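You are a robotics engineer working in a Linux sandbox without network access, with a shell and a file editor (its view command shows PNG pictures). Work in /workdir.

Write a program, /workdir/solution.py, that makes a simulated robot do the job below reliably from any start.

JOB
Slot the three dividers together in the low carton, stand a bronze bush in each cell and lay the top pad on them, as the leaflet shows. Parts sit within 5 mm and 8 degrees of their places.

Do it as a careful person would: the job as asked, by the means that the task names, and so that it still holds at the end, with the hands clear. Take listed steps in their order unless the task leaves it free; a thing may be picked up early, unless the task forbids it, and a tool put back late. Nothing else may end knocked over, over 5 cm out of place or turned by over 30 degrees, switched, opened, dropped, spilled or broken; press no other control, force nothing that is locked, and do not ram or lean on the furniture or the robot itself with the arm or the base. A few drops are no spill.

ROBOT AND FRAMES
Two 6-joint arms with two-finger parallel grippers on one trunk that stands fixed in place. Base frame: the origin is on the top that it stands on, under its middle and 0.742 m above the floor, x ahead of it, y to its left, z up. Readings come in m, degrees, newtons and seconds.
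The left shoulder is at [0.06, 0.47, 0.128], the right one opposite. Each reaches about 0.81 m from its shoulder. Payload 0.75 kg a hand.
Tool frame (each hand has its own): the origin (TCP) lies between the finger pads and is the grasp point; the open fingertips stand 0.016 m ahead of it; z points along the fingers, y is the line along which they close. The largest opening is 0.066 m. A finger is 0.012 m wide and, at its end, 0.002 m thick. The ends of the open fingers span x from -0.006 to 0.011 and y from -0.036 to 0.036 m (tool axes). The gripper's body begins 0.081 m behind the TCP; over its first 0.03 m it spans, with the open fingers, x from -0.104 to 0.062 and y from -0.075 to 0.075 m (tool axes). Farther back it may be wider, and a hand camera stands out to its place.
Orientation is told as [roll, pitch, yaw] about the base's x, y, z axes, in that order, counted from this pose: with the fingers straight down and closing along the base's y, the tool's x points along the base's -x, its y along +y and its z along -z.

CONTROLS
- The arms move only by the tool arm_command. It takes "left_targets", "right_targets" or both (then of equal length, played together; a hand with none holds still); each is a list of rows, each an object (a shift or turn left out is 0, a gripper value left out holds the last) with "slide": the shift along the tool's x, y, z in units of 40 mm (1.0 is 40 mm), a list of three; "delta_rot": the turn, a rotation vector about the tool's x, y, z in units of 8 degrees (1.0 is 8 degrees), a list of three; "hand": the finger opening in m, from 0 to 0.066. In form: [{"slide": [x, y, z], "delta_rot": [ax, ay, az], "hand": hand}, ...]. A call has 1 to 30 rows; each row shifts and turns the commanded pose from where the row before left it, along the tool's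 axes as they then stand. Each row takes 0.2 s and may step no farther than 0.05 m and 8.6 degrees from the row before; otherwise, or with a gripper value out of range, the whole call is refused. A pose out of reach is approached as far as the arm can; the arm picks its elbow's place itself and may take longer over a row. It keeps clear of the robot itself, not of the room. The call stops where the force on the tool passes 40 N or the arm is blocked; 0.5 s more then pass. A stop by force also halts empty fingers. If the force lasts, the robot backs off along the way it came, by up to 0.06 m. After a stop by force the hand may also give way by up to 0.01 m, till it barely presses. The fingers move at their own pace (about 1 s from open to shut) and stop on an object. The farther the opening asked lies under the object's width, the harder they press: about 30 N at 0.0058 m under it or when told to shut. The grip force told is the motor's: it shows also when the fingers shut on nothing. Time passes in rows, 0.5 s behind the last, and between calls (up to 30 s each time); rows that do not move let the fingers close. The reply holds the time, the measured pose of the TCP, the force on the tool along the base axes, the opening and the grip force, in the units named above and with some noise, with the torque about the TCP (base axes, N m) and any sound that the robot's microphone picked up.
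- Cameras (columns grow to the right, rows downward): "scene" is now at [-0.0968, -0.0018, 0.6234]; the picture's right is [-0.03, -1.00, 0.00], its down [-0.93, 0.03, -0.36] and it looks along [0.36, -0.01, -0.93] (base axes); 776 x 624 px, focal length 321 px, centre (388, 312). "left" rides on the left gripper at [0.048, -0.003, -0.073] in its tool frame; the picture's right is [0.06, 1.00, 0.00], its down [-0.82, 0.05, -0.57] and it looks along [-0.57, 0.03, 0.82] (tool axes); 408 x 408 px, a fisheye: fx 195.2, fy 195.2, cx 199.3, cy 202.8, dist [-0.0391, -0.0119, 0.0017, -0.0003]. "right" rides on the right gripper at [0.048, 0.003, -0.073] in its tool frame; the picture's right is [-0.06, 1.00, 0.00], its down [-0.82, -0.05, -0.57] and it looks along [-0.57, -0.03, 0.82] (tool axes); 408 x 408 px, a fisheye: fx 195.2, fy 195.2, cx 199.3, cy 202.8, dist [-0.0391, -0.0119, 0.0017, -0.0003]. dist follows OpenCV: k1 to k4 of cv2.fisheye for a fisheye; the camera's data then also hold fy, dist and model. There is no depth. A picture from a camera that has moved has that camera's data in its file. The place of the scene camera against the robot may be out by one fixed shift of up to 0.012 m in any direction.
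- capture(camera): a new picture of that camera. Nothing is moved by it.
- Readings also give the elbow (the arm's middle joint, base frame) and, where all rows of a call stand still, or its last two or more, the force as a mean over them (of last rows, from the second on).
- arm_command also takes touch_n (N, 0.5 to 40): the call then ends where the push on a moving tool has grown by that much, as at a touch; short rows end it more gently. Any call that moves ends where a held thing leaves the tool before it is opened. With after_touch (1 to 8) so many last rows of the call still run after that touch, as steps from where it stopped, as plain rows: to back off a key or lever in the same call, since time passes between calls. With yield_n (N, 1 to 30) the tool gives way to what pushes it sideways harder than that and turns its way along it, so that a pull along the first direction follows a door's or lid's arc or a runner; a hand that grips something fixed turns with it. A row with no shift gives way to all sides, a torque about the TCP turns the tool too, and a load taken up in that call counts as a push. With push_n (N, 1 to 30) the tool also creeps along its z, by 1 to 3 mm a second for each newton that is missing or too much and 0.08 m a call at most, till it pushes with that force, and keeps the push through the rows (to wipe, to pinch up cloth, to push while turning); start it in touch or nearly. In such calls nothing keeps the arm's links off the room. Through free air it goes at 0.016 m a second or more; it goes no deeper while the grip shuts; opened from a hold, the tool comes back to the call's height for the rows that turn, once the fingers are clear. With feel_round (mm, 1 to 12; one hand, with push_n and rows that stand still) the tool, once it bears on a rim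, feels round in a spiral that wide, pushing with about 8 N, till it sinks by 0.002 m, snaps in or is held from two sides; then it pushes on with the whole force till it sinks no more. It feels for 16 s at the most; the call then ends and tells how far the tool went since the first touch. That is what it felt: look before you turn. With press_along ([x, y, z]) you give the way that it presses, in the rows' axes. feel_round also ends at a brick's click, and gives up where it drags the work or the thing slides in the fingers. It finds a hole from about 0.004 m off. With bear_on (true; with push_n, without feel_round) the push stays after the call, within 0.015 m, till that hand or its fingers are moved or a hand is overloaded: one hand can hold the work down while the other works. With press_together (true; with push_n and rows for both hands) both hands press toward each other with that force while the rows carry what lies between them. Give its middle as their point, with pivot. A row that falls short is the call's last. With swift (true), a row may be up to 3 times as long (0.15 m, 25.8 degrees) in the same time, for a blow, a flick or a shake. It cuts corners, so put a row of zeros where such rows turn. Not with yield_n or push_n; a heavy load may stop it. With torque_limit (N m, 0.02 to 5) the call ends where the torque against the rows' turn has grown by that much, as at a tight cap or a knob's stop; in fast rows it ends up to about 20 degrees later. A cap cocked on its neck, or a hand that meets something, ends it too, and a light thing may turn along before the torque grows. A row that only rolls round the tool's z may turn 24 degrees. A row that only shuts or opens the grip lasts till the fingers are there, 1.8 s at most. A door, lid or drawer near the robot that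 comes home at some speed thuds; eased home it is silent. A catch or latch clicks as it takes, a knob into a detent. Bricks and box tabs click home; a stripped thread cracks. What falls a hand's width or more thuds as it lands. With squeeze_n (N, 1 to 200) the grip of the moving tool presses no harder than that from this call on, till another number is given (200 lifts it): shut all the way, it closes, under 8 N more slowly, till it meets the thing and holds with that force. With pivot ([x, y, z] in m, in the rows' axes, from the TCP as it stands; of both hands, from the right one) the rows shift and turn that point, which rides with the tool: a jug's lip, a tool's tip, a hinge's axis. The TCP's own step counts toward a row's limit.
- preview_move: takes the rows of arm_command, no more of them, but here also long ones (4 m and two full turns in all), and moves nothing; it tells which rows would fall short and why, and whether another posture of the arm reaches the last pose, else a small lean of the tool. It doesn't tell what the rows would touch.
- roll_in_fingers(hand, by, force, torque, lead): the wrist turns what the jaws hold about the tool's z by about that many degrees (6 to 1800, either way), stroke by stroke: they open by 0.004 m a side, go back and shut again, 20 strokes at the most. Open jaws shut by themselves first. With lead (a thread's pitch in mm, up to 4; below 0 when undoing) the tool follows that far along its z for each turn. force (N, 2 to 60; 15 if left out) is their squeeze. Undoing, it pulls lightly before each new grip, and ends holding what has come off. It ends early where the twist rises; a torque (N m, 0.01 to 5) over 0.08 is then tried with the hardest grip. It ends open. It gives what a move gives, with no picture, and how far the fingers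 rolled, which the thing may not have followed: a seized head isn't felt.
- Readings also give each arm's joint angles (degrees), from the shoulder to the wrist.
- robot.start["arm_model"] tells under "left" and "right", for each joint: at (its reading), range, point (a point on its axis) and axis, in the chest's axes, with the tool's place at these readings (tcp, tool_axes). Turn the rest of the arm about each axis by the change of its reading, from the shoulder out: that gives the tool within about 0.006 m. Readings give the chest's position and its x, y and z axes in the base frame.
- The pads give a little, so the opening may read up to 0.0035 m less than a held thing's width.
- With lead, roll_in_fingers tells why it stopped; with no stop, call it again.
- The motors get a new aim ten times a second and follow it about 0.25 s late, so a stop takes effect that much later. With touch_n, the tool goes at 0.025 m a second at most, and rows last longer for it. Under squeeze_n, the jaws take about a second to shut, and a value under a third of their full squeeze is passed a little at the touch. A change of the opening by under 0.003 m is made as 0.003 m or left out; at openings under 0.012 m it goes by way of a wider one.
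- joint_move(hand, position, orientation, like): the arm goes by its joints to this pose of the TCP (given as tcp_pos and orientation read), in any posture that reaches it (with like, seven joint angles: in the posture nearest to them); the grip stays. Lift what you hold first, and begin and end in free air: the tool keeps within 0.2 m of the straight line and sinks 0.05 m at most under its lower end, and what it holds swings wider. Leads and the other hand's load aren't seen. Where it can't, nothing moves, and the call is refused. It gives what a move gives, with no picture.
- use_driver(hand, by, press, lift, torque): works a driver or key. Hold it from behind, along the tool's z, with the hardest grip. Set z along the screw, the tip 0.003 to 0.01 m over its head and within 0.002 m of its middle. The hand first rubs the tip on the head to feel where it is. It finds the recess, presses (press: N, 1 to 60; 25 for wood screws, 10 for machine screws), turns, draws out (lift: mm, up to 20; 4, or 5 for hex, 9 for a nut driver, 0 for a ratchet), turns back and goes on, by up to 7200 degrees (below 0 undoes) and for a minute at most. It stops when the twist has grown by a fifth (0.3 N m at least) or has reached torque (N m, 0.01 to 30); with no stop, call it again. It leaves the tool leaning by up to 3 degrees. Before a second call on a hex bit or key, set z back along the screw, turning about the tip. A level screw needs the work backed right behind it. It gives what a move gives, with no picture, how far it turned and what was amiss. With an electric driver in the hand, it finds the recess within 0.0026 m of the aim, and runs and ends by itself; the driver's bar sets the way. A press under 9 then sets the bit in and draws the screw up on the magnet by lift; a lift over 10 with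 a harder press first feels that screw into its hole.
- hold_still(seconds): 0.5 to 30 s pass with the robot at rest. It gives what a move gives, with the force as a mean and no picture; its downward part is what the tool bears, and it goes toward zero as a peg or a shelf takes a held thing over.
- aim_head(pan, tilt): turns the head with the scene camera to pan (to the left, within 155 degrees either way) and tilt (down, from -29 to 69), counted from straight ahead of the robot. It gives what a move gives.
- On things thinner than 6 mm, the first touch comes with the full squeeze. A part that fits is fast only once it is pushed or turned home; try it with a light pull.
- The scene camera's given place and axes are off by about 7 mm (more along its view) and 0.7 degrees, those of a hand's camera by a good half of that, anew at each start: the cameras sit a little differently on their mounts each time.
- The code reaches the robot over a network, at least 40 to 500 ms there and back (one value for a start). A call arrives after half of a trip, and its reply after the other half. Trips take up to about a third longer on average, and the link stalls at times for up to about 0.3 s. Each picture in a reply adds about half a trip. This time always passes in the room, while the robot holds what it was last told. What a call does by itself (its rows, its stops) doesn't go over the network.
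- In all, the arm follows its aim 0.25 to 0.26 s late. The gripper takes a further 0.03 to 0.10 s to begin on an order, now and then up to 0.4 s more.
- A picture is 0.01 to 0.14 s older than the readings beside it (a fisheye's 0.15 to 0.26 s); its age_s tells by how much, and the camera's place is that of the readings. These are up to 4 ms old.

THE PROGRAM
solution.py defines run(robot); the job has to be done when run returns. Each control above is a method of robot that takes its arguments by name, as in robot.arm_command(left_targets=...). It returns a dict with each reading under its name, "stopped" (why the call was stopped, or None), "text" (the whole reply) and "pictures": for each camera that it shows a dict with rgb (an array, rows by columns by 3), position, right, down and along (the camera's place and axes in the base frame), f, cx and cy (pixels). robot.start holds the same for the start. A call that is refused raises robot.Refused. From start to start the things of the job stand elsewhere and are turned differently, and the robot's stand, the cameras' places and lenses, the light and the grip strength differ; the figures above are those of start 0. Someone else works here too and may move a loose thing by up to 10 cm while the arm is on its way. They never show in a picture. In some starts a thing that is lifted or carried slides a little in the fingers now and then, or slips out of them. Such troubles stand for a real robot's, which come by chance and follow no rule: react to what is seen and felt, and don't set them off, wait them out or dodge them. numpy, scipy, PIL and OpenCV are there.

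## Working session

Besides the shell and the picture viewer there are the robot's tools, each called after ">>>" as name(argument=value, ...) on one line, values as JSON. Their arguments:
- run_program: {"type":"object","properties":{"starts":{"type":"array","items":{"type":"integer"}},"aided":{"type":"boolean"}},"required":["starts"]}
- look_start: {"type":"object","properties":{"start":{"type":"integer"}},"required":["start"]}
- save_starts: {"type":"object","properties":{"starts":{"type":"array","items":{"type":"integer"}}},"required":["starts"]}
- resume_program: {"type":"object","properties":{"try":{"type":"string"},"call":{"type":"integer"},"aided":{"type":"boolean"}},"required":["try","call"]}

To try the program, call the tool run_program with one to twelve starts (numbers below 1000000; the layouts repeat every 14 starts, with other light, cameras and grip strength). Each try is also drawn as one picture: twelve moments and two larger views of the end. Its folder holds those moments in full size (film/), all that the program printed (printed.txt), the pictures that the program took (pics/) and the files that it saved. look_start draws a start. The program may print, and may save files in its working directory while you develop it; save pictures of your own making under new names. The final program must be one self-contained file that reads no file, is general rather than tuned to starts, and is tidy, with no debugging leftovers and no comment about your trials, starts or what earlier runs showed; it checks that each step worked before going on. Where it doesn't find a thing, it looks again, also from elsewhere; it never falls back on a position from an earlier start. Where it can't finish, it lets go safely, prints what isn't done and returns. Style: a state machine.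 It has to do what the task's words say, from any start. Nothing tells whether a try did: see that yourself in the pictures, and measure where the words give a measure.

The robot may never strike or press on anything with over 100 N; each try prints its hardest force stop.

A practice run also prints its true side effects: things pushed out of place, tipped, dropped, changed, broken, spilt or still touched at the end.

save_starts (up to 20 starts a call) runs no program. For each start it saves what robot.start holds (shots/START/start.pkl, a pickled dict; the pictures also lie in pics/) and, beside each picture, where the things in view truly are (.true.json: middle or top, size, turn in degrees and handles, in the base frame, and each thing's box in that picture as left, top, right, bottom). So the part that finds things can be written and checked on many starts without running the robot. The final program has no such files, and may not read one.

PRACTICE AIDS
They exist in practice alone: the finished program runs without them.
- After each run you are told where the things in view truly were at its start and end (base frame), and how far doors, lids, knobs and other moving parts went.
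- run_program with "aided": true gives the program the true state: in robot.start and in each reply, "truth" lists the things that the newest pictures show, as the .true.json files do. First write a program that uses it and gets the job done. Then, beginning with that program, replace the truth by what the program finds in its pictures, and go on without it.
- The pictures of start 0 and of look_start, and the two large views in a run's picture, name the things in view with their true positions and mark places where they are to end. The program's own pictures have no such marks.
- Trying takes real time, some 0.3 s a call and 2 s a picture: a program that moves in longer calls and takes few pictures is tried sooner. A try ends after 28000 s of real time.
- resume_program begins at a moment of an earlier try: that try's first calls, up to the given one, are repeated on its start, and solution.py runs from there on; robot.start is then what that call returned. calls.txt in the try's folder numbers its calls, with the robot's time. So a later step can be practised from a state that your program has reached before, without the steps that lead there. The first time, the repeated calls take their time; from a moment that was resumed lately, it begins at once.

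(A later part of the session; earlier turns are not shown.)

```bash
cd /workdir && cat src/a_*.py src/b_*.py src/c_*.py src/d_*.py
```

```text
import itertools
import math

import cv2
import numpy as np
from scipy import ndimage, optimize
from scipy.spatial.transform import Rotation

# --------------------------------------------------------------------------
# Rigid motions (poses are 4 x 4 matrices; metres and radians throughout)
# --------------------------------------------------------------------------

MM = 0.001
DEG = math.pi / 180
X, Y, Z = np.eye(3)
FINGERS_DOWN = np.diag([-1.0, 1.0, -1.0])


def unit(v):
    v = np.asarray(v, float)
    return v / (np.linalg.norm(v, axis=-1, keepdims=True) + 1e-12)


def norm(v):
    return float(np.linalg.norm(v))


def rot(vector):
    return cv2.Rodrigues(np.asarray(vector, float).copy())[0]


def rotvec(matrix):
    return Rotation.from_matrix(matrix[:3, :3]).as_rotvec()


def pose(position=(0, 0, 0), rotation=None):
    T = np.eye(4)
    T[:3, 3] = position
    if rotation is not None:
        T[:3, :3] = rotation
    return T


def inv(T):
    return pose(-T[:3, :3].T @ T[:3, 3], T[:3, :3].T)


def apply(T, points):
    return np.asarray(points, float) @ T[:3, :3].T + T[:3, 3]


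def nudge(T, d):
    """T shifted by d[:3] and turned by d[3:], both in its own axes."""
    return T @ pose(d[:3], rot(d[3:6]))


def offset(A, B):
    """The nudge that takes pose A to pose B."""
    D = inv(A) @ B
    return np.r_[D[:3, 3], rotvec(D)]


def shifted(T, v):
    """T shifted by v in the axes that it is given in."""
    return pose(T[:3, 3] + v, T[:3, :3])


def flat_pose(x, y, z, yaw):
    return pose((x, y, z), rot(Z * yaw))


def heading(v):
    return math.atan2(v[1], v[0])


def wrap(angle, period=2 * math.pi):
    return (angle + period / 2) % period - period / 2


def swing(a, b):
    """The least rotation that turns direction a into direction b."""
    axis = np.cross(a, b)
    return rot(unit(axis) * math.atan2(norm(axis), float(np.dot(a, b))))


# --------------------------------------------------------------------------
# Arm kinematics: waist, shoulder, elbow, forearm roll, wrist bend, wrist roll
# --------------------------------------------------------------------------

SIDES = ("left", "right")
SHOULDER = {"left": np.array([0.06, 0.47, 0.1281]), "right": np.array([0.06, -0.47, 0.1281])}
JOINT_SIGN = {"left": np.array([-1, 1, 1, -1, 1, -1]), "right": np.ones(6)}
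UPPER_ARM = np.array([0.05955, 0.0, 0.3])
FOREARM = 0.3
HAND_LENGTH = 0.1997
STRETCH = 0.601
JOINT_LOW = np.array([-173, -102, 2, -173, 8, -173]) * DEG
JOINT_HIGH = np.array([173, 69, 177, 173, 125, 173]) * DEG
FLANGE_TO_TOOL = np.array([[0.0, 0, 1], [0, 1, 0], [-1, 0, 0]])


def chain(side, q):
    """The tool's pose, and a point and the axis of each joint."""
    waist = rot(Z * q[0])
    elbow = SHOULDER[side] + waist @ rot(Y * q[1]) @ UPPER_ARM
    forearm = waist @ rot(Y * (q[1] + q[2] - math.pi / 2))
    wrist = elbow + forearm[:, 0] * FOREARM
    rolled = forearm @ rot(X * q[3])
    R = rolled @ rot(Y * q[4]) @ rot(X * q[5]) @ FLANGE_TO_TOOL
    points = np.array([SHOULDER[side], SHOULDER[side], elbow, wrist, wrist, wrist])
    axes = np.array([Z, waist[:, 1], waist[:, 1], forearm[:, 0], rolled[:, 1], R[:, 2]])
    return pose(wrist + R[:, 2] * HAND_LENGTH, R), points, axes


def forward(side, q):
    return chain(side, q)[0]


def jacobian(side, q):
    """The tool's shift and turn, in its own axes, for a turn of each joint."""
    T, points, axes = chain(side, q)
    R = T[:3, :3]
    return np.r_[(np.cross(axes, T[:3, 3] - points) @ R).T, (axes @ R).T]


def weight_torques(side, q):
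    """The torque that the arm's own weight puts on each joint."""
    T, points, axes = chain(side, q)
    torques = np.zeros(6)
    for centre, mass, joints in ((0.35 * points[1] + 0.65 * points[2], 0.8, 2),
                                 ((points[2] + points[3]) / 2, 0.75, 3), (apply(T, (-0.012, 0, -0.11)), 0.8, 6)):
        torques[:joints] += (np.cross(centre - points[:joints], -9.8 * mass * Z) * axes[:joints]).sum(1)
    return torques


def posture(side, T):
    """The joint angles for the tool pose T, or None.  At full stretch the tool may lean a little."""
    for _ in range(40):
        w = T[:3, 3] - T[:3, 2] * HAND_LENGTH - SHOULDER[side]
        if not STRETCH < norm(w) < STRETCH + 0.03:
            break
        T = pose(T[:3, 3], rot(unit(np.cross(T[:3, 2], w)) * 0.2 * DEG) @ T[:3, :3])
    reach, upper = norm(w), norm(UPPER_ARM)
    if not 0.05 < reach <= STRETCH:
        return None
    spread = math.acos((upper ** 2 + reach ** 2 - FOREARM ** 2) / (2 * upper * reach))
    bend = math.acos((reach ** 2 - upper ** 2 - FOREARM ** 2) / (2 * upper * FOREARM))
    crank = math.atan2(UPPER_ARM[0], UPPER_ARM[2])
    arm = [heading(w), math.acos(w[2] / reach) - spread - crank, bend + crank]
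    forearm = rot(Z * arm[0]) @ rot(Y * (arm[1] + arm[2] - math.pi / 2))
    M = forearm.T @ T[:3, :3] @ FLANGE_TO_TOOL.T
    q = np.array(arm + [math.atan2(M[1, 0], -M[2, 0]), math.acos(np.clip(M[0, 0], -1, 1)),
                        math.atan2(M[0, 1], M[0, 2])])
    return q if joint_room(q) > 0 else None


def joint_room(q):
    """How far the nearest joint is from the end of its range."""
    return min(np.min(q - JOINT_LOW), np.min(JOINT_HIGH - q))

# --------------------------------------------------------------------------
# Pictures and the edges in them
# --------------------------------------------------------------------------


def warmth(colour):
    """About -0.25 on the table, 0 on grey, 0.3 on card and 0.6 on bronze."""
    return (colour[..., 0] - colour[..., 2]) / (colour[..., 0] + colour[..., 2] + 10.0)


def is_warm(colour):
    return np.clip((warmth(colour) + 0.02) / 0.16, 0, 1)


def blueness(colour):
    """About zero on card and bronze however they are lit, and high on the table."""
    return colour[..., 2] - 0.6 * colour[..., 0]


class Picture:
    def __init__(self, data):
        self.rgb = cv2.GaussianBlur(np.asarray(data["rgb"], np.float32), (0, 0), 0.6)
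        self.focal = np.array([data["f"], data.get("fy", data["f"])])
        self.centre = np.array([data["cx"], data["cy"]], float)
        self.dist = data.get("dist")
        u, _, vt = np.linalg.svd(np.c_[data["right"], data["down"], data["along"]])
        self.told_pose = pose(data["position"], u @ vt)
        rows, columns = self.rgb.shape[:2]
        self.usable = np.zeros((rows, columns), np.uint8)
        if self.dist is None:
            self.usable[3:-3, 3:-3] = 1
        else:
            cv2.circle(self.usable, (int(data["cx"]), int(data["cy"])), int(0.47 * rows), 1, -1)

    def _bend(self, angle):
        k, a2 = self.dist, angle * angle
        return 1 + a2 * (k[0] + a2 * (k[1] + a2 * (k[2] + a2 * k[3])))

    def project(self, P):
        """Pixels of points in the camera's frame."""
        if self.dist is None:
            scale = 1 / np.maximum(P[..., 2], 1e-3)
        else:
            r = np.hypot(P[..., 0], P[..., 1]) + 1e-12
            angle = np.minimum(np.arctan2(r, P[..., 2]), 1.6)
            scale = angle * self._bend(angle) / r
        return P[..., :2] * scale[..., None] * self.focal + self.centre

    def rays(self, uv):
        """Unit directions of pixels in the camera's frame."""
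        xy = (np.asarray(uv, float) - self.centre) / self.focal
        if self.dist is None:
            return unit(np.concatenate([xy, np.ones_like(xy[..., :1])], -1))
        bent = np.minimum(np.linalg.norm(xy, axis=-1, keepdims=True), 1.3)
        angle = bent
        for _ in range(8):
            angle = bent / self._bend(angle)
        return np.concatenate([unit(xy) * np.sin(angle), np.cos(angle)], -1)

    def slope(self, P, normals):
        """How far each point's pixel moves along its normal for a shift of the point."""
        uv = self.project(P)
        return np.stack([((self.project(P + 1e-5 * e) - uv) * normals).sum(-1) / 1e-5
                         for e in (X, Y, Z)], -1)

    def across(self, P, tangents):
        """The pixels of edge points and the edge's normals in the picture."""
        uv = self.project(P)
        along = unit(self.project(P + 1e-4 * tangents) - uv)
        return uv, np.c_[-along[:, 1], along[:, 0]]

    def sample(self, uv, image=None):
        image = self.rgb if image is None else image
        grid = np.asarray(uv, np.float32).reshape(len(uv), -1, 2)
        values = cv2.remap(image, grid, None, cv2.INTER_LINEAR, borderMode=cv2.BORDER_CONSTANT)
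        return values.reshape(uv.shape[:-1] + image.shape[2:])

    def shows(self, uv):
        rows, columns = self.usable.shape
        return self.usable[np.clip(np.rint(uv[..., 1]), 0, rows - 1).astype(int),
                           np.clip(np.rint(uv[..., 0]), 0, columns - 1).astype(int)] > 0

    def profiles(self, uv, normals, reach):
        """The colours along each normal, every half pixel, a little farther than reach both ways."""
        s = np.arange(-reach - 2.5, reach + 2.6, 0.5)
        line = uv[:, None] + s[None, :, None] * normals[:, None]
        along = np.c_[normals[:, 1], -normals[:, 0]][:, None]
        colour = np.mean([self.sample(line + k * along) for k in (-2.4, -1.2, 0, 1.2, 2.4)], 0)
        return Profiles(ndimage.gaussian_filter1d(colour, 0.8, axis=1, mode="nearest"), s)


class Profiles:
    def __init__(self, colour, places):
        self.places = places[5:-5]
        self.behind, self.ahead = colour[:, 1:-9], colour[:, 9:-1]
        self.change = colour[:, 5:-3] - colour[:, 3:-5]
        self.level = colour[:, 5:-5].mean(-1) + 40

    def steps(self, rise, liking):
        """The best peaks of rise along each profile: their offsets in pixels and their weights."""
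        before, peak, after = rise[:, :-2], rise[:, 1:-1], rise[:, 2:]
        place = self.places + 0.25 * np.clip((after - before) / np.maximum(2 * peak - before - after, 1e-6), -1, 1)
        contrast = (np.maximum(peak, 0) / self.level) ** 2
        weight = (peak >= before) * (peak > after) * liking * contrast / (contrast + 0.05 ** 2)
        best = np.argsort(-weight, axis=1)[:, :3]
        return np.take_along_axis(place, best, 1), np.take_along_axis(weight, best, 1)


def assign(offsets, weights, moved, blur):
    """For edge points that have moved so far: the way left to their steps, and the trust in it."""
    miss = offsets - moved[:, None]
    w = weights * np.exp(-0.5 * (miss / blur) ** 2)
    total = w.sum(1)
    return (w * miss).sum(1) / (total + 1e-9), total / (total + 0.25)


# --------------------------------------------------------------------------
# Shapes of the things.  Flat things: origin under the middle, x lengthwise.
# A bush: origin in the middle, z along its axis.
# --------------------------------------------------------------------------

CARD = 4 * MM
CARTON_FLOOR = 6 * MM
CARTON_HEIGHT = 64 * MM
DIVIDER_HEIGHT = 48 * MM
LONG_LENGTH = 109 * MM
SHORT_LENGTH = 71 * MM
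SLOT_X = 19 * MM
CELLS = [np.array([x, y]) * MM for x in (-38.6, 0, 38.6) for y in (-19.6, 19.6)]
BUSH_RADIUS = 15 * MM
BORE_RADIUS = 11.15 * MM
BUSH_LENGTH = 50 * MM
HOLDER_FLOOR = 12 * MM
HOLDER_PITCH = 40 * MM
TAB_TOP = 26 * MM
FAR = 9.0


def block(length, width, low, high, x=0.0, y=0.0):
    """The two extreme corners of a box that is given in millimetres."""
    return np.array([[x - length / 2, y - width / 2, low], [x + length / 2, y + width / 2, high]]) * MM


def block_corners(box):
    return np.array(list(itertools.product(*box.T)))


def block_edges(box):
    corners = block_corners(box)
    return [(corners[i], corners[i | bit]) for i in range(8) for bit in (1, 2, 4) if not i & bit]


class Blocks:
    """A thing made of boxes."""

    def __init__(self, boxes, edges=None):
        self.boxes = np.array(boxes)
        self.hulls = [block_corners(box) for box in boxes]
        points, tangents = [], []
        for a, b in edges or [edge for box in boxes for edge in block_edges(box)]:
            count = max(1, round(norm(b - a) / (3.5 * MM)))
            points += [a + (b - a) * (k + 0.5) / count for k in range(count)]
            tangents += [unit(b - a)] * count
        self.points, self.tangents = np.array(points), np.array(tangents)

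    def outline(self, eye):
        return self.points, self.tangents

    def hit(self, eye, directions):
        """Where rays from the eye meet the thing: their lengths and the surface's normals."""
        boxes = self.boxes + np.array([[0.02 * MM], [-0.02 * MM]])
        d = np.where(np.abs(directions) < 1e-9, 1e-9, directions)[:, None]
        a, b = (boxes[:, 0] - eye) / d, (boxes[:, 1] - eye) / d
        enter, leave = np.minimum(a, b), np.maximum(a, b).min(-1)
        length = enter.max(-1)
        length[(length > leave) | (length < 0)] = FAR
        rays, first = np.arange(len(d)), length.argmin(1)
        return length[rays, first], -np.eye(3)[enter[rays, first].argmax(-1)] * np.sign(d[:, 0])


class Tube:
    """A bush."""

    boxes = np.array([block(30, 30, -25, 25)])
    hulls = [np.array([rot(Z * k * math.pi / 8) @ (15, 0, z) for k in range(16) for z in (-25, 25)]) * MM]

    def outline(self, eye):
        points, tangents = [], []
        for radius, count in ((BUSH_RADIUS, 32), (BORE_RADIUS, 24)):
            a = np.arange(count) * 2 * math.pi / count
            for z in (-BUSH_LENGTH / 2, BUSH_LENGTH / 2):
                points.append(np.c_[radius * np.cos(a), radius * np.sin(a), np.full(count, z)])
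                tangents.append(np.c_[-np.sin(a), np.cos(a), np.zeros(count)])
        spread = math.acos(min(1.0, BUSH_RADIUS / (norm(eye[:2]) + 1e-9)))
        for a in (heading(eye) - spread, heading(eye) + spread):
            points.append(BUSH_RADIUS * rot(Z * a)[:, 0] + np.linspace(-23, 23, 17)[:, None] * MM * Z)
            tangents.append(np.tile(Z, (17, 1)))
        return np.vstack(points), np.vstack(tangents)

    def hit(self, eye, directions):
        half, outer, inner = BUSH_LENGTH / 2 - 0.02 * MM, BUSH_RADIUS - 0.05 * MM, BORE_RADIUS + 0.05 * MM
        d = np.where(np.abs(directions) < 1e-9, 1e-9, directions)
        length, normals = np.full(len(d), FAR), np.zeros_like(d)
        a, b = (d[:, :2] ** 2).sum(1), d[:, :2] @ eye[:2]
        for radius, sign in ((outer, -1), (inner, 1)):
            root = b * b - a * (eye[:2] @ eye[:2] - radius ** 2)
            t = (sign * np.sqrt(np.maximum(root, 0)) - b) / a
            at = eye + t[:, None] * d
            met = (root > 0) & (t > 0) & (t < length) & (np.abs(at[:, 2]) < half)
            length[met], normals[met] = t[met], -sign * unit(at[met] * (1, 1, 0))
        t = (math.copysign(half, eye[2]) - eye[2]) / d[:, 2]
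        r = np.linalg.norm(eye[:2] + t[:, None] * d[:, :2], axis=1)
        met = (t > 0) & (t < length) & (r < outer) & (r > inner)
        length[met], normals[met] = t[met], Z * np.sign(eye[2])
        return length, normals


class Group:
    """Several shapes at fixed poses to one another: [(shape, pose)]."""

    def __init__(self, parts):
        self.parts = parts
        self.hulls = [apply(T, hull) for shape, T in parts for hull in shape.hulls]

    def outline(self, eye):
        each = [(shape.outline(apply(inv(T), eye)), T) for shape, T in self.parts]
        return (np.vstack([apply(T, points) for (points, _), T in each]),
                np.vstack([tangents @ T[:3, :3].T for (_, tangents), T in each]))

    def hit(self, eye, directions):
        return cast([(shape, shifted(T, -eye)) for shape, T in self.parts], directions)[:2]


def cast(things, directions):
    """Ray lengths, surface normals and the index of the thing met, among [(shape, pose)]."""
    length, normals = np.full(len(directions), FAR), np.zeros_like(directions)
    which = np.full(len(directions), -1)
    for index, (shape, T) in enumerate(things):
        t, n = shape.hit(inv(T)[:3, 3], directions @ T[:3, :3])
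        nearer = t < length
        length[nearer], normals[nearer], which[nearer] = t[nearer], n[nearer] @ T[:3, :3].T, index
    return length, normals, which


def slotted_divider(length, slots, up):
    """A divider with flared slots that open upward or downward."""
    rim, mouth = (48, 43) if up else (0, 5)
    profile = [(-length / 2, 48 - rim), (-length / 2, rim)]
    for x in slots:
        profile += [(x - 5, rim), (x - 2.5, mouth), (x - 2.5, 24), (x + 2.5, 24), (x + 2.5, mouth), (x + 5, rim)]
    profile += [(length / 2, rim), (length / 2, 48 - rim)]
    faces = [np.array([(x, y, z) for x, z in profile]) * MM for y in (-2, 2)]
    edges = list(zip(*faces)) + [(face[k - 1], face[k]) for face in faces for k in range(len(face))]
    boxes = [block(length, 4, *sorted((48 - rim, 24)))]
    for gap, levels in ((2.5, (24, mouth)), (5, (mouth, rim))):
        cuts = [-length / 2] + [x + s * gap for x in slots for s in (-1, 1)] + [length / 2]
        boxes += [block(b - a, 4, *sorted(levels), x=(a + b) / 2) for a, b in zip(cuts[::2], cuts[1::2])]
    return Blocks(boxes, edges)


CARTON = Blocks([block(119, 81, 0, 6)]
                + [block(119, 3, 0, 64, y=y) for y in (-39, 39)]
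                + [block(3, 81, 0, 64, x=x) for x in (-58, 58)],
                block_edges(block(119, 81, 0, 64)) + block_edges(block(112.7, 74.5, 6, 64)))
BATTENS = Blocks([block(90, 8, 0, 17, y=y) for y in (-46, 46)]
                 + [block(8, 51, 0, 17, x=x) for x in (-65.5, 65.5)])
HOLDER = Blocks([block(120, 120, 0, 12)]
                + [block(111, 5.2, 12, 24, y=y + s * 5.3) for y in (-40, 0, 40) for s in (-1, 1)])
LONG_DIVIDER = slotted_divider(109, (-19, 19), up=True)
SHORT_DIVIDER = slotted_divider(71, (0,), up=False)
PAD = Blocks([block(107, 69, 0, 4), block(30, 4, 4, 26)])
BUSH = Tube()
LEAFLET = Blocks([block(8, 424, -2, 282, x=-3)])
LEAFLET_AND_STAND = block(130, 430, -40, 290, x=-62)
```

```bash
cd /workdir && cat src/e_*.py src/f_*.py src/g_*.py
```

```text
# --------------------------------------------------------------------------
# Fitting shapes to pictures
# --------------------------------------------------------------------------

# One finger in the tool's frame, its y counted from its pad.
FINGER_OUTLINE = np.array([[18.0, 22.5, -30], [9.2, 0.72, 16.55], [9.2, 0, 16.55],
                           [-0.8, -0.05, 16.55], [-25.0, 6.63, -50]]) * MM
FINGER_HULLS = [np.r_[FINGER_OUTLINE, np.array([[18, 4, -30], [-30, 8, -64]]) * MM],
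                block_corners(np.array([[-28, 6, -72], [27, 29, -33]]) * MM)]


def finger(points, width, sign):
    return (points + Y * width / 2) * (1, sign, 1)


def hide_fingers(picture, mount, width):
    hidden = np.zeros_like(picture.usable)
    for sign in (-1, 1):
        for hull in FINGER_HULLS:
            points = np.r_[hull, [(a + b) / 2 for a, b in itertools.combinations(hull, 2)]]
            uv = picture.project(apply(inv(mount), finger(points, width, sign)))
            cv2.fillConvexPoly(hidden, cv2.convexHull(np.rint(uv).astype(np.int32)), 1)
    picture.usable[cv2.dilate(hidden, np.ones((7, 7), np.uint8)) > 0] = 0


def hide_balls(picture, spheres):
    for sphere in spheres[unit(spheres[:, :3])[:, 2] > 0.3]:
        radius = picture.focal[0] * sphere[3] / (sphere[2] if picture.dist is None else norm(sphere[:3]))
        cv2.circle(picture.usable, np.rint(picture.project(sphere[:3])).astype(int).tolist(), int(radius) + 2, 0, -1)


def in_line(a, b):
    """Whether things at these two places in a camera's frame may overlap in its picture."""
    return norm(unit(a) - unit(b)) < 0.09 / norm(a) + 0.09 / norm(b)


def locate_camera_on_hand(mount, shots):
    """The camera's true pose on the tool, from pictures of the fingers: [(picture, opening)]."""
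    def outline(width):
        points, tangents = [], []
        for sign in (1, -1):
            corners = finger(FINGER_OUTLINE, width, sign)
            for k, spots in ((0, np.linspace(0.2, 0.93, 14)), (2, np.linspace(0.25, 0.75, 5)),
                             (3, np.linspace(0.04, 0.95, 22))):
                edge = corners[k + 1] - corners[k]
                points.append(corners[k] + spots[:, None] * edge)
                tangents.append(np.tile(unit(edge) * sign, (len(spots), 1)))
        return apply(inv(mount), np.vstack(points)), np.vstack(tangents) @ mount[:3, :3]

    shifts = np.array(list(itertools.product(np.arange(-12, 12.1, 1.2), repeat=3))) * MM
    score = 0
    for picture, width in shots:
        points, tangents = outline(width)
        normals = picture.across(points, tangents)[1]
        uv = picture.project(points[None] - shifts[:, None])
        grey = np.log(picture.rgb.mean(-1) + 5)
        for k in (1.5, 3):
            step = picture.sample(uv + k * normals, grey) - picture.sample(uv - k * normals, grey)
            score = score + np.clip(step, -0.6, 0.6).sum(1)
    first = mount = mount @ pose(shifts[np.argmax(score)])
    prior = weights_for(4 * MM, 0.2 * DEG)
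    for reach, blur in ((6, 2.5), (4, 1.5), (3, 0.8), (3, 0.6)):
        H, g, trusts = prior.copy(), prior @ offset(mount, first), []
        for picture, width in shots:
            points, tangents = outline(width)
            uv, normals = picture.across(points, tangents)
            seen = picture.profiles(uv, normals, reach)
            dark, light = seen.behind.mean(-1), seen.ahead.mean(-1)
            steps = seen.steps(seen.change.sum(-1), np.clip(5 * (light - dark) / (light + dark + 10), 0, 1) ** 2)
            miss, trust = assign(*steps, np.zeros(len(uv)), blur)
            slope = picture.slope(points, normals)
            J = -np.c_[slope, np.cross(points, slope)] / EDGE_NOISE
            H, g = H + (J.T * trust) @ J, g + (J.T * trust) @ miss / EDGE_NOISE
            trusts.append(trust.mean())
        mount = nudge(mount, np.linalg.solve(H, g))
    return mount, min(trusts)


EDGE_NOISE = 0.9


def weights_for(shift, turn):
    """The information matrix of a pose whose shifts and turns are uncertain by so much."""
    return np.diag(1 / np.r_[np.ones(3) * shift, np.ones(3) * turn] ** 2)


def carried_over(T):
    """The matrix that turns a nudge of a frame into the nudge of a body at pose T in it."""
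    R = T[:3, :3].T
    return np.block([[R, R @ np.cross(np.eye(3), T[:3, 3]).T], [np.zeros((3, 3)), R]])


class Outline:
    """The edges of a shape at pose T in a camera's frame that show, and what they should look like."""

    def __init__(self, picture, shape, T, others, up):
        things = [(shape, T)] + others
        points, tangents = shape.outline(inv(T)[:3, 3])
        P, tangents = apply(T, points), tangents @ T[:3, :3].T
        uv, normals = picture.across(P, tangents)
        distance = np.linalg.norm(P, axis=1)
        spacing = np.linalg.norm(picture.project(P + 3.5 * MM * tangents) - uv, axis=1)
        keep = picture.shows(uv) & (cast(things, unit(P))[0] > distance - 0.7 * MM) & (spacing > 0.6)
        r0, r1 = picture.rays(uv - 1.2 * normals), picture.rays(uv + 1.2 * normals)
        (d0, n0, w0), (d1, n1, w1) = cast(things, r0), cast(things, r1)
        keep &= ~(((w0 > 0) & (d0 < distance - 8 * MM)) | ((w1 > 0) & (d1 < distance - 8 * MM)))
        keep &= (np.abs(d0 - d1) > 3 * MM) | ((n0 * n1).sum(1) < 0.9)
        crease = np.maximum(d0, d1) < distance + 2 * MM
        crease &= ((n1 - n0) * (r1 * d1[:, None] - r0 * d0[:, None])).sum(1) < 0
        # Of two edges that fall together in the picture, only the nearer one counts.
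        kept = np.flatnonzero(keep)
        apart, n = uv[kept, None] - uv[None, kept], normals[kept]
        beside = (np.abs(n @ n.T) > 0.95) & (np.abs((apart * n[None]).sum(-1)) < 2.2)
        beside &= np.abs(apart[..., 0] * n[:, 1] - apart[..., 1] * n[:, 0]) < 0.6 * spacing[kept]
        keep[kept[(beside & (distance[kept, None] > distance[kept] + 8 * MM)).any(1)]] = False
        self.points, self.uv, self.normals = points[keep], uv[keep], normals[keep]
        self.crease = crease[keep]
        self.share = np.minimum(1.5, spacing[keep] / 5) * np.where(self.crease, 0.3, 1)
        self.warmer = ((w1 >= 0).astype(float) - (w0 >= 0))[keep]
        self.brighter = ((n1 @ up > 0.7).astype(float) - (n0 @ up > 0.7))[keep] * (self.warmer == 0)

    def steps(self, picture, reach):
        """The steps in the picture that each point may belong to: offsets and weights."""
        seen = picture.profiles(self.uv, self.normals, reach)
        warmer, brighter = self.warmer[:, None], self.brighter[:, None]
        behind, ahead = is_warm(seen.behind), is_warm(seen.ahead)
        rim = np.clip((warmth(seen.ahead) - warmth(seen.behind)) * warmer / 0.15, 0, 1)
        rim *= np.maximum(np.where(warmer > 0, ahead, behind), 0.3)
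        light = np.sign(seen.change[:, 1:-1].sum(-1)) * brighter
        inner = np.where(warmer != 0, 0.15, 0.6 + 0.35 * light) * np.minimum(behind, ahead)
        inner += 0.1 * (warmer == 0) * np.maximum(behind, ahead)
        return map(np.hstack, zip(seen.steps(-1.6 * warmer * blueness(seen.change), rim),
                                  seen.steps(np.linalg.norm(seen.change, axis=-1), inner)))


class Fit:
    """A shape's pose in a camera's frame, what the picture tells of it, and how well it matches."""

    def __init__(self, T, information, pull, support, count):
        self.pose, self.information, self.pull = T, information, pull
        self.support, self.count = support, count


def refine(picture, shape, T, guess, prior, others, up, rounds):
    """Draws the shape's edges on to the picture's, held toward the guess by the prior."""
    fit = Fit(T, np.zeros((6, 6)), np.zeros(6), 0.0, 0.0)
    for reach, blur in rounds:
        outline = Outline(picture, shape, T, others, up)
        if len(outline.uv) < 5:
            return Fit(T, np.zeros((6, 6)), np.zeros(6), 0.0, 0.0)
        offsets, weights = outline.steps(picture, reach)
        if blur > 1:
            weights[outline.crease] = 0
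        for _ in range(4):
            P = apply(T, outline.points)
            moved = ((picture.project(P) - outline.uv) * outline.normals).sum(1)
            miss, trust = assign(offsets, weights, moved, blur)
            slope = picture.slope(P, outline.normals) @ T[:3, :3]
            J = np.c_[slope, np.cross(outline.points, slope)]
            weighted = J.T * trust * outline.share / max(EDGE_NOISE, blur) ** 2
            H, g = weighted @ J, weighted @ miss
            step = np.linalg.solve(H + prior, g + prior @ offset(T, guess))
            T = nudge(T, step)
        count = outline.share.sum()
        fit = Fit(T, H, g - H @ step, float(trust @ outline.share / count) / 0.8, count)
    return fit


def likely_poses(picture, shape, guess, spread, others, up, count):
    """A few distinct poses about the guess whose outlines lie well on the picture."""
    outline = Outline(picture, shape, guess, others, up)
    if len(outline.uv) < 5:
        return []
    pick = slice(None, None, max(1, len(outline.uv) // 110))
    points, normals, share = outline.points[pick], outline.normals[pick], outline.share[pick]
    warmer, brighter = outline.warmer[pick], outline.brighter[pick]
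    draws = np.random.default_rng(0).normal(size=(3000, 6))
    nudges = 1.2 * draws @ np.linalg.cholesky(spread).T
    uv = picture.project(apply(guess, points + nudges[:, None, :3] + np.cross(nudges[:, None, 3:], points)))
    if np.std(uv, axis=0).mean() < 1.2:
        return []
    maps = cv2.GaussianBlur(np.dstack([is_warm(picture.rgb), np.log(picture.rgb.mean(-1) + 30)]), (0, 0), 1.2)
    behind, ahead = picture.sample(uv - 2.5 * normals, maps), picture.sample(uv + 2.5 * normals, maps)
    light = np.clip((ahead[..., 1] - behind[..., 1]) / 0.25, -1, 1)
    inner = (0.3 * np.abs(light) + 0.25 * light * brighter + 0.2) * np.minimum(behind[..., 0], ahead[..., 0])
    merit = np.where(warmer != 0, (ahead[..., 0] - behind[..., 0]) * warmer, inner)
    score = np.where(picture.shows(uv), merit, 0.15) @ share / share.sum() - 0.003 * (draws ** 2).sum(1)
    chosen = []
    for k in np.argsort(-score)[:80]:
        if len(chosen) < count and all(np.abs(uv[k] - uv[j]).mean() > 1.5 for j in chosen):
            chosen.append(k)
    return [nudge(guess, nudges[k]) for k in chosen]


def fit_shape(picture, shape, guess, spread, others, up, tries=5):
    """The best fit of a shape about a guess with the covariance spread; all in the camera's frame."""
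    prior = np.linalg.inv(spread)

    def merit(fit):
        d = offset(guess, fit.pose)
        return (fit.support - 0.3) * fit.count / (usual + 1) - 0.003 * d @ prior @ d

    fits = [refine(picture, shape, T, guess, prior, others, up, ((7, 2.5), (4, 1.4), (3, 0.8)))
            for T in [guess] + likely_poses(picture, shape, guess, spread, others, up, tries)]
    usual = np.median([fit.count for fit in fits])
    return refine(picture, shape, max(fits, key=merit).pose, guess, prior, others, up, ((3, 0.7), (3, 0.6)))


# --------------------------------------------------------------------------
# Clearance between an arm (as balls) and its surroundings (as boxes)
# --------------------------------------------------------------------------


def balls(start, end, count):
    """Balls (x, y, z, radius) along a line that is given in millimetres."""
    return np.linspace(start, end, count) * MM


FINGER_BALLS = np.vstack([balls((7.5, 1, 15, 1.7), (12, 8, -10, 6), 6), balls((1, 1, 15, 1.7), (-5, 8, -10, 6), 6),
                          balls((9, 13, -22, 9), (8, 20, -68, 16), 4), balls((-6, 13, -22, 9), (-14, 20, -68, 16), 4)])
HAND_BALLS = np.vstack([balls((14, -58, -97, 18), (14, 58, -97, 18), 7), balls((-14, -58, -97, 18), (-14, 58, -97, 18), 7),
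                        balls((49, 0, -75, 16), (35, 0, -98, 15), 3), balls((-42, 0, -115, 24), (-82, 0, -112, 30), 3),
                        balls((0, 0, -130, 36), (0, 0, -200, 36), 4)])
ROBOT_BOXES = ([(block(100, 42, -20, 70), flat_pose(0, 0, 0, k * math.pi / 4)) for k in range(4)]
               + [(block(60, 66, 0, 620), pose(0.05 * Z, rot(-Y * lean * DEG))) for lean in (20, 32)]
               + [(box, flat_pose(*SHOULDER[side][:2], 0, k * math.pi / 4)) for side in SIDES for k in range(4)
                  for box in (block(186, 77, -20, 12), block(120, 50, 0, 85))]
               + [(block(140, 96, -20, 75, x=-115), pose(SHOULDER[side] * (1, 1, 0))) for side in SIDES])
RAISED = np.array([0, -21, 107, 0, 94, 0]) * DEG
JOINT_PACE = np.array([4, 4, 5, 6, 6, 7]) * DEG


def carried(T, spheres):
    return np.c_[apply(T, spheres[:, :3]), spheres[:, 3]]


def finger_balls(width):
    return np.vstack([np.c_[finger(FINGER_BALLS[:, :3], width, sign), FINGER_BALLS[:, 3]] for sign in (-1, 1)])


def link_balls(side, q):
    """Eight balls along the upper arm and eight along the forearm."""
    shoulder, elbow, wrist = chain(side, q)[1][1:4]
    return np.r_[np.linspace(np.r_[shoulder, 0.055], np.r_[elbow, 0.04], 8),
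                 np.linspace(np.r_[elbow, 0.05], np.r_[wrist, 0.028], 8)]


def box_gap(spheres, corners, poses):
    local = (spheres[None, :, :3] - poses[:, None, :3, 3]) @ poses[:, :3, :3]
    beyond = np.maximum(corners[:, None, 0] - local, local - corners[:, None, 1])
    distance = np.linalg.norm(np.maximum(beyond, 0), axis=-1) + np.minimum(beyond.max(-1), 0)
    return (distance - spheres[:, 3]).min()


def ball_gap(a, b):
    return (np.linalg.norm(a[:, None, :3] - b[:, :3], axis=-1) - a[:, None, 3] - b[:, 3]).min()


class Room:
    """What one arm has to keep clear of: boxes [(corners, pose)], the other arm, and itself."""

    def __init__(self, arm, boxes, other_arm, load):
        self.arm, self.other_arm, self.load = arm, other_arm, load
        self.corners, self.poses = (np.array(column) for column in zip(*boxes))

    def gap(self, q, width, loaded=False):
        """The least gap at these joint angles; all but the fingers count as larger than they are."""
        T, links = self.arm.pose_at(q), link_balls(self.arm.side, q)
        body, fingers = carried(T, HAND_BALLS), carried(T, finger_balls(width))
        moving = np.r_[fingers, np.r_[body, links[3:]] + (0, 0, 0, 5 * MM)]
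        if loaded:
            moving = np.r_[moving, carried(T, self.load)]
        return min(box_gap(moving, self.corners, self.poses), ball_gap(moving, self.other_arm) - 0.02,
                   ball_gap(np.r_[fingers, body[:-4]], links[:-1]))

    def route(self, start, goal, width):
        """Joint angles along a free way from start to goal, arched no higher than need be; or None."""
        least = min(15 * MM, self.gap(start, width, True) - 3 * MM, self.gap(goal, width, True) - 3 * MM)
        for arch, steepness in ((0, 1), (0.1, 3), (0.25, 3), (0.5, 3), (0.5, 8), (0.8, 4), (1, 12)):
            t = np.linspace(0, 1, 200)[:, None]
            line = start + t * (goal - start)
            line += arch * np.minimum(1, steepness * np.minimum(t, 1 - t)) * (RAISED - line) * (0, 1, 1, 0, 1, 0)
            way = np.r_[0, np.cumsum(np.abs(np.diff(line, axis=0) / JOINT_PACE).max(1))]
            stops = np.interp(eased(math.ceil(1.4 * way[-1]) + 1) * way[-1], way, np.arange(len(way)))
            path = line[np.rint(stops).astype(int)]
            if all(self.gap(q, width, True) >= least for q in path):
                return list(path)
        return None


def eased(count):
    """Fractions of a way that start and end gently."""
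    return (1 - np.cos(np.arange(1, count + 1) * math.pi / count)) / 2


# --------------------------------------------------------------------------
# Searching a picture for things on the table
# --------------------------------------------------------------------------

WORK_AREA = np.array([[-0.3, -0.56], [0.5, 0.56]])
LEAFLET_WIDTH, LEAFLET_LENGTH = 0.42, 0.28
LEAFLET_LEAN = pose((0, 0, 0.03), rot(-Y * 35 * DEG))


def on_level(picture, camera, uv, height):
    """Where the rays of pixels meet a level plane."""
    rays = picture.rays(uv) @ camera[:3, :3].T
    return camera[:3, 3] + rays * (height - camera[2, 3]) / np.minimum(rays[..., 2:], -0.05)


def silhouette(picture, shape, T):
    """The pixels that a shape at pose T in the camera's frame covers."""
    mask = np.zeros_like(picture.usable)
    for hull in shape.hulls:
        P = apply(T, hull)
        if P[:, 2].min() > 0.01:
            cv2.fillConvexPoly(mask, cv2.convexHull(np.rint(picture.project(P)).astype(np.int32)), 1)
    return mask


def grown(mask, pixels):
    return cv2.dilate(mask, cv2.getStructuringElement(cv2.MORPH_ELLIPSE, (2 * pixels + 1,) * 2))


def matches(picture, camera, evidence, shape, stances):
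    """For each patch of the evidence, how well and where each stance of a shape covers it."""
    height = apply(stances[0], np.vstack(shape.hulls))[:, 2].mean()
    padded, found = np.pad(evidence, 160), []
    _, _, stats, centres = cv2.connectedComponentsWithStats((evidence > 0.5).astype(np.uint8))
    for (left, top, width, rows, area), centre in zip(stats[1:], centres[1:]):
        spot = on_level(picture, camera, centre, height)
        if area < 60 or np.any(spot[:2] < WORK_AREA[0]) or np.any(spot[:2] > WORK_AREA[1]):
            continue
        for stance in stances:
            T = shifted(stance, spot * (1, 1, 0))
            inside = silhouette(picture, shape, inv(camera) @ T)
            x, y, w, h = cv2.boundingRect(inside)
            inside = np.pad(inside[y:y + h, x:x + w], 4)
            if not 30 < inside.sum() < 2.5 * area:
                break
            ring = grown(inside, 4) - inside
            kernel = (inside / inside.sum() - ring / ring.sum()).astype(np.float32)
            mx, my = min(150, max(w - width, 0) + 8), min(150, max(h - rows, 0) + 8)
            window = padded[top + 160 - my:top + rows + 160 + my, left + 160 - mx:left + width + 160 + mx]
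            _, score, _, corner = cv2.minMaxLoc(cv2.matchTemplate(window, kernel, cv2.TM_CCORR))
            moved = np.add(corner, (left - mx + 4 - x, top - my + 4 - y))
            found.append((score, shifted(T, on_level(picture, camera, centre + moved, height) - spot)))
    return sorted(found, key=lambda match: -match[0])


def distinct(found, count):
    """The best few of the matches that differ from one another."""
    chosen = []
    for cover, T in found:
        if len(chosen) == count or cover < max(0.4, found[0][0] - 0.15):
            break
        if all(norm(offset(T, U)[:3]) > 15 * MM or norm(offset(T, U)[3:]) > 25 * DEG for _, U in chosen):
            chosen.append((cover, T))
    return chosen


def find_leaflet(picture, camera, height):
    """The pose of the leaflet's sheet (origin amid its foot, x out of its face), or None."""
    pale, tone = picture.rgb.min(-1), warmth(picture.rgb)
    paper = (pale > 0.72 * np.percentile(pale, 99)) & (np.abs(tone) < 0.1)
    evidence = (paper + 0.7 * (tone > 0.12) - 1.0 * (tone < -0.11)).astype(np.float32) * picture.usable
    sheet = [(0, u, v) for u in np.linspace(-0.48, 0.48, 13) for v in np.linspace(0.03, 0.97, 9)]
    around = ([(0, u, -0.03) for u in np.linspace(-0.5, 0.5, 20)]
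              + [(0, u, v) for u in (-0.52, 0.52) for v in np.linspace(0, 1, 14)])
    points = apply(LEAFLET_LEAN, np.array(sheet + around) * (1, LEAFLET_WIDTH, LEAFLET_LENGTH))
    signs = np.r_[np.ones(len(sheet)), -np.ones(len(around))]

    def misfit(place, blurred):
        uv = picture.project(apply(inv(camera) @ flat_pose(place[0], place[1], height, place[2]), points))
        return -picture.sample(uv, blurred) @ signs / len(sheet)

    coarse, fine = (cv2.GaussianBlur(evidence, (0, 0), blur) for blur in (12, 3))
    places = [(x, y, heading((-x, -y)) + turn) for x in np.arange(-0.39, 0.7, 0.06)
              for y in np.arange(-0.57, 0.6, 0.06) for turn in np.arange(-1.2, 1.3, 0.3)]
    results = []
    for place in sorted(places, key=lambda place: misfit(place, coarse))[:12]:
        for blurred in (coarse, fine):
            options = {"initial_simplex": place + np.r_[np.zeros((1, 3)), np.diag([0.03, 0.03, 0.15])]}
            place = optimize.minimize(misfit, place, (blurred,), "Nelder-Mead", options=options).x
        results.append((misfit(place, fine), *place))
    cost, x, y, yaw = min(results)
    return flat_pose(x, y, height, yaw) @ LEAFLET_LEAN if cost < -0.3 else None
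```

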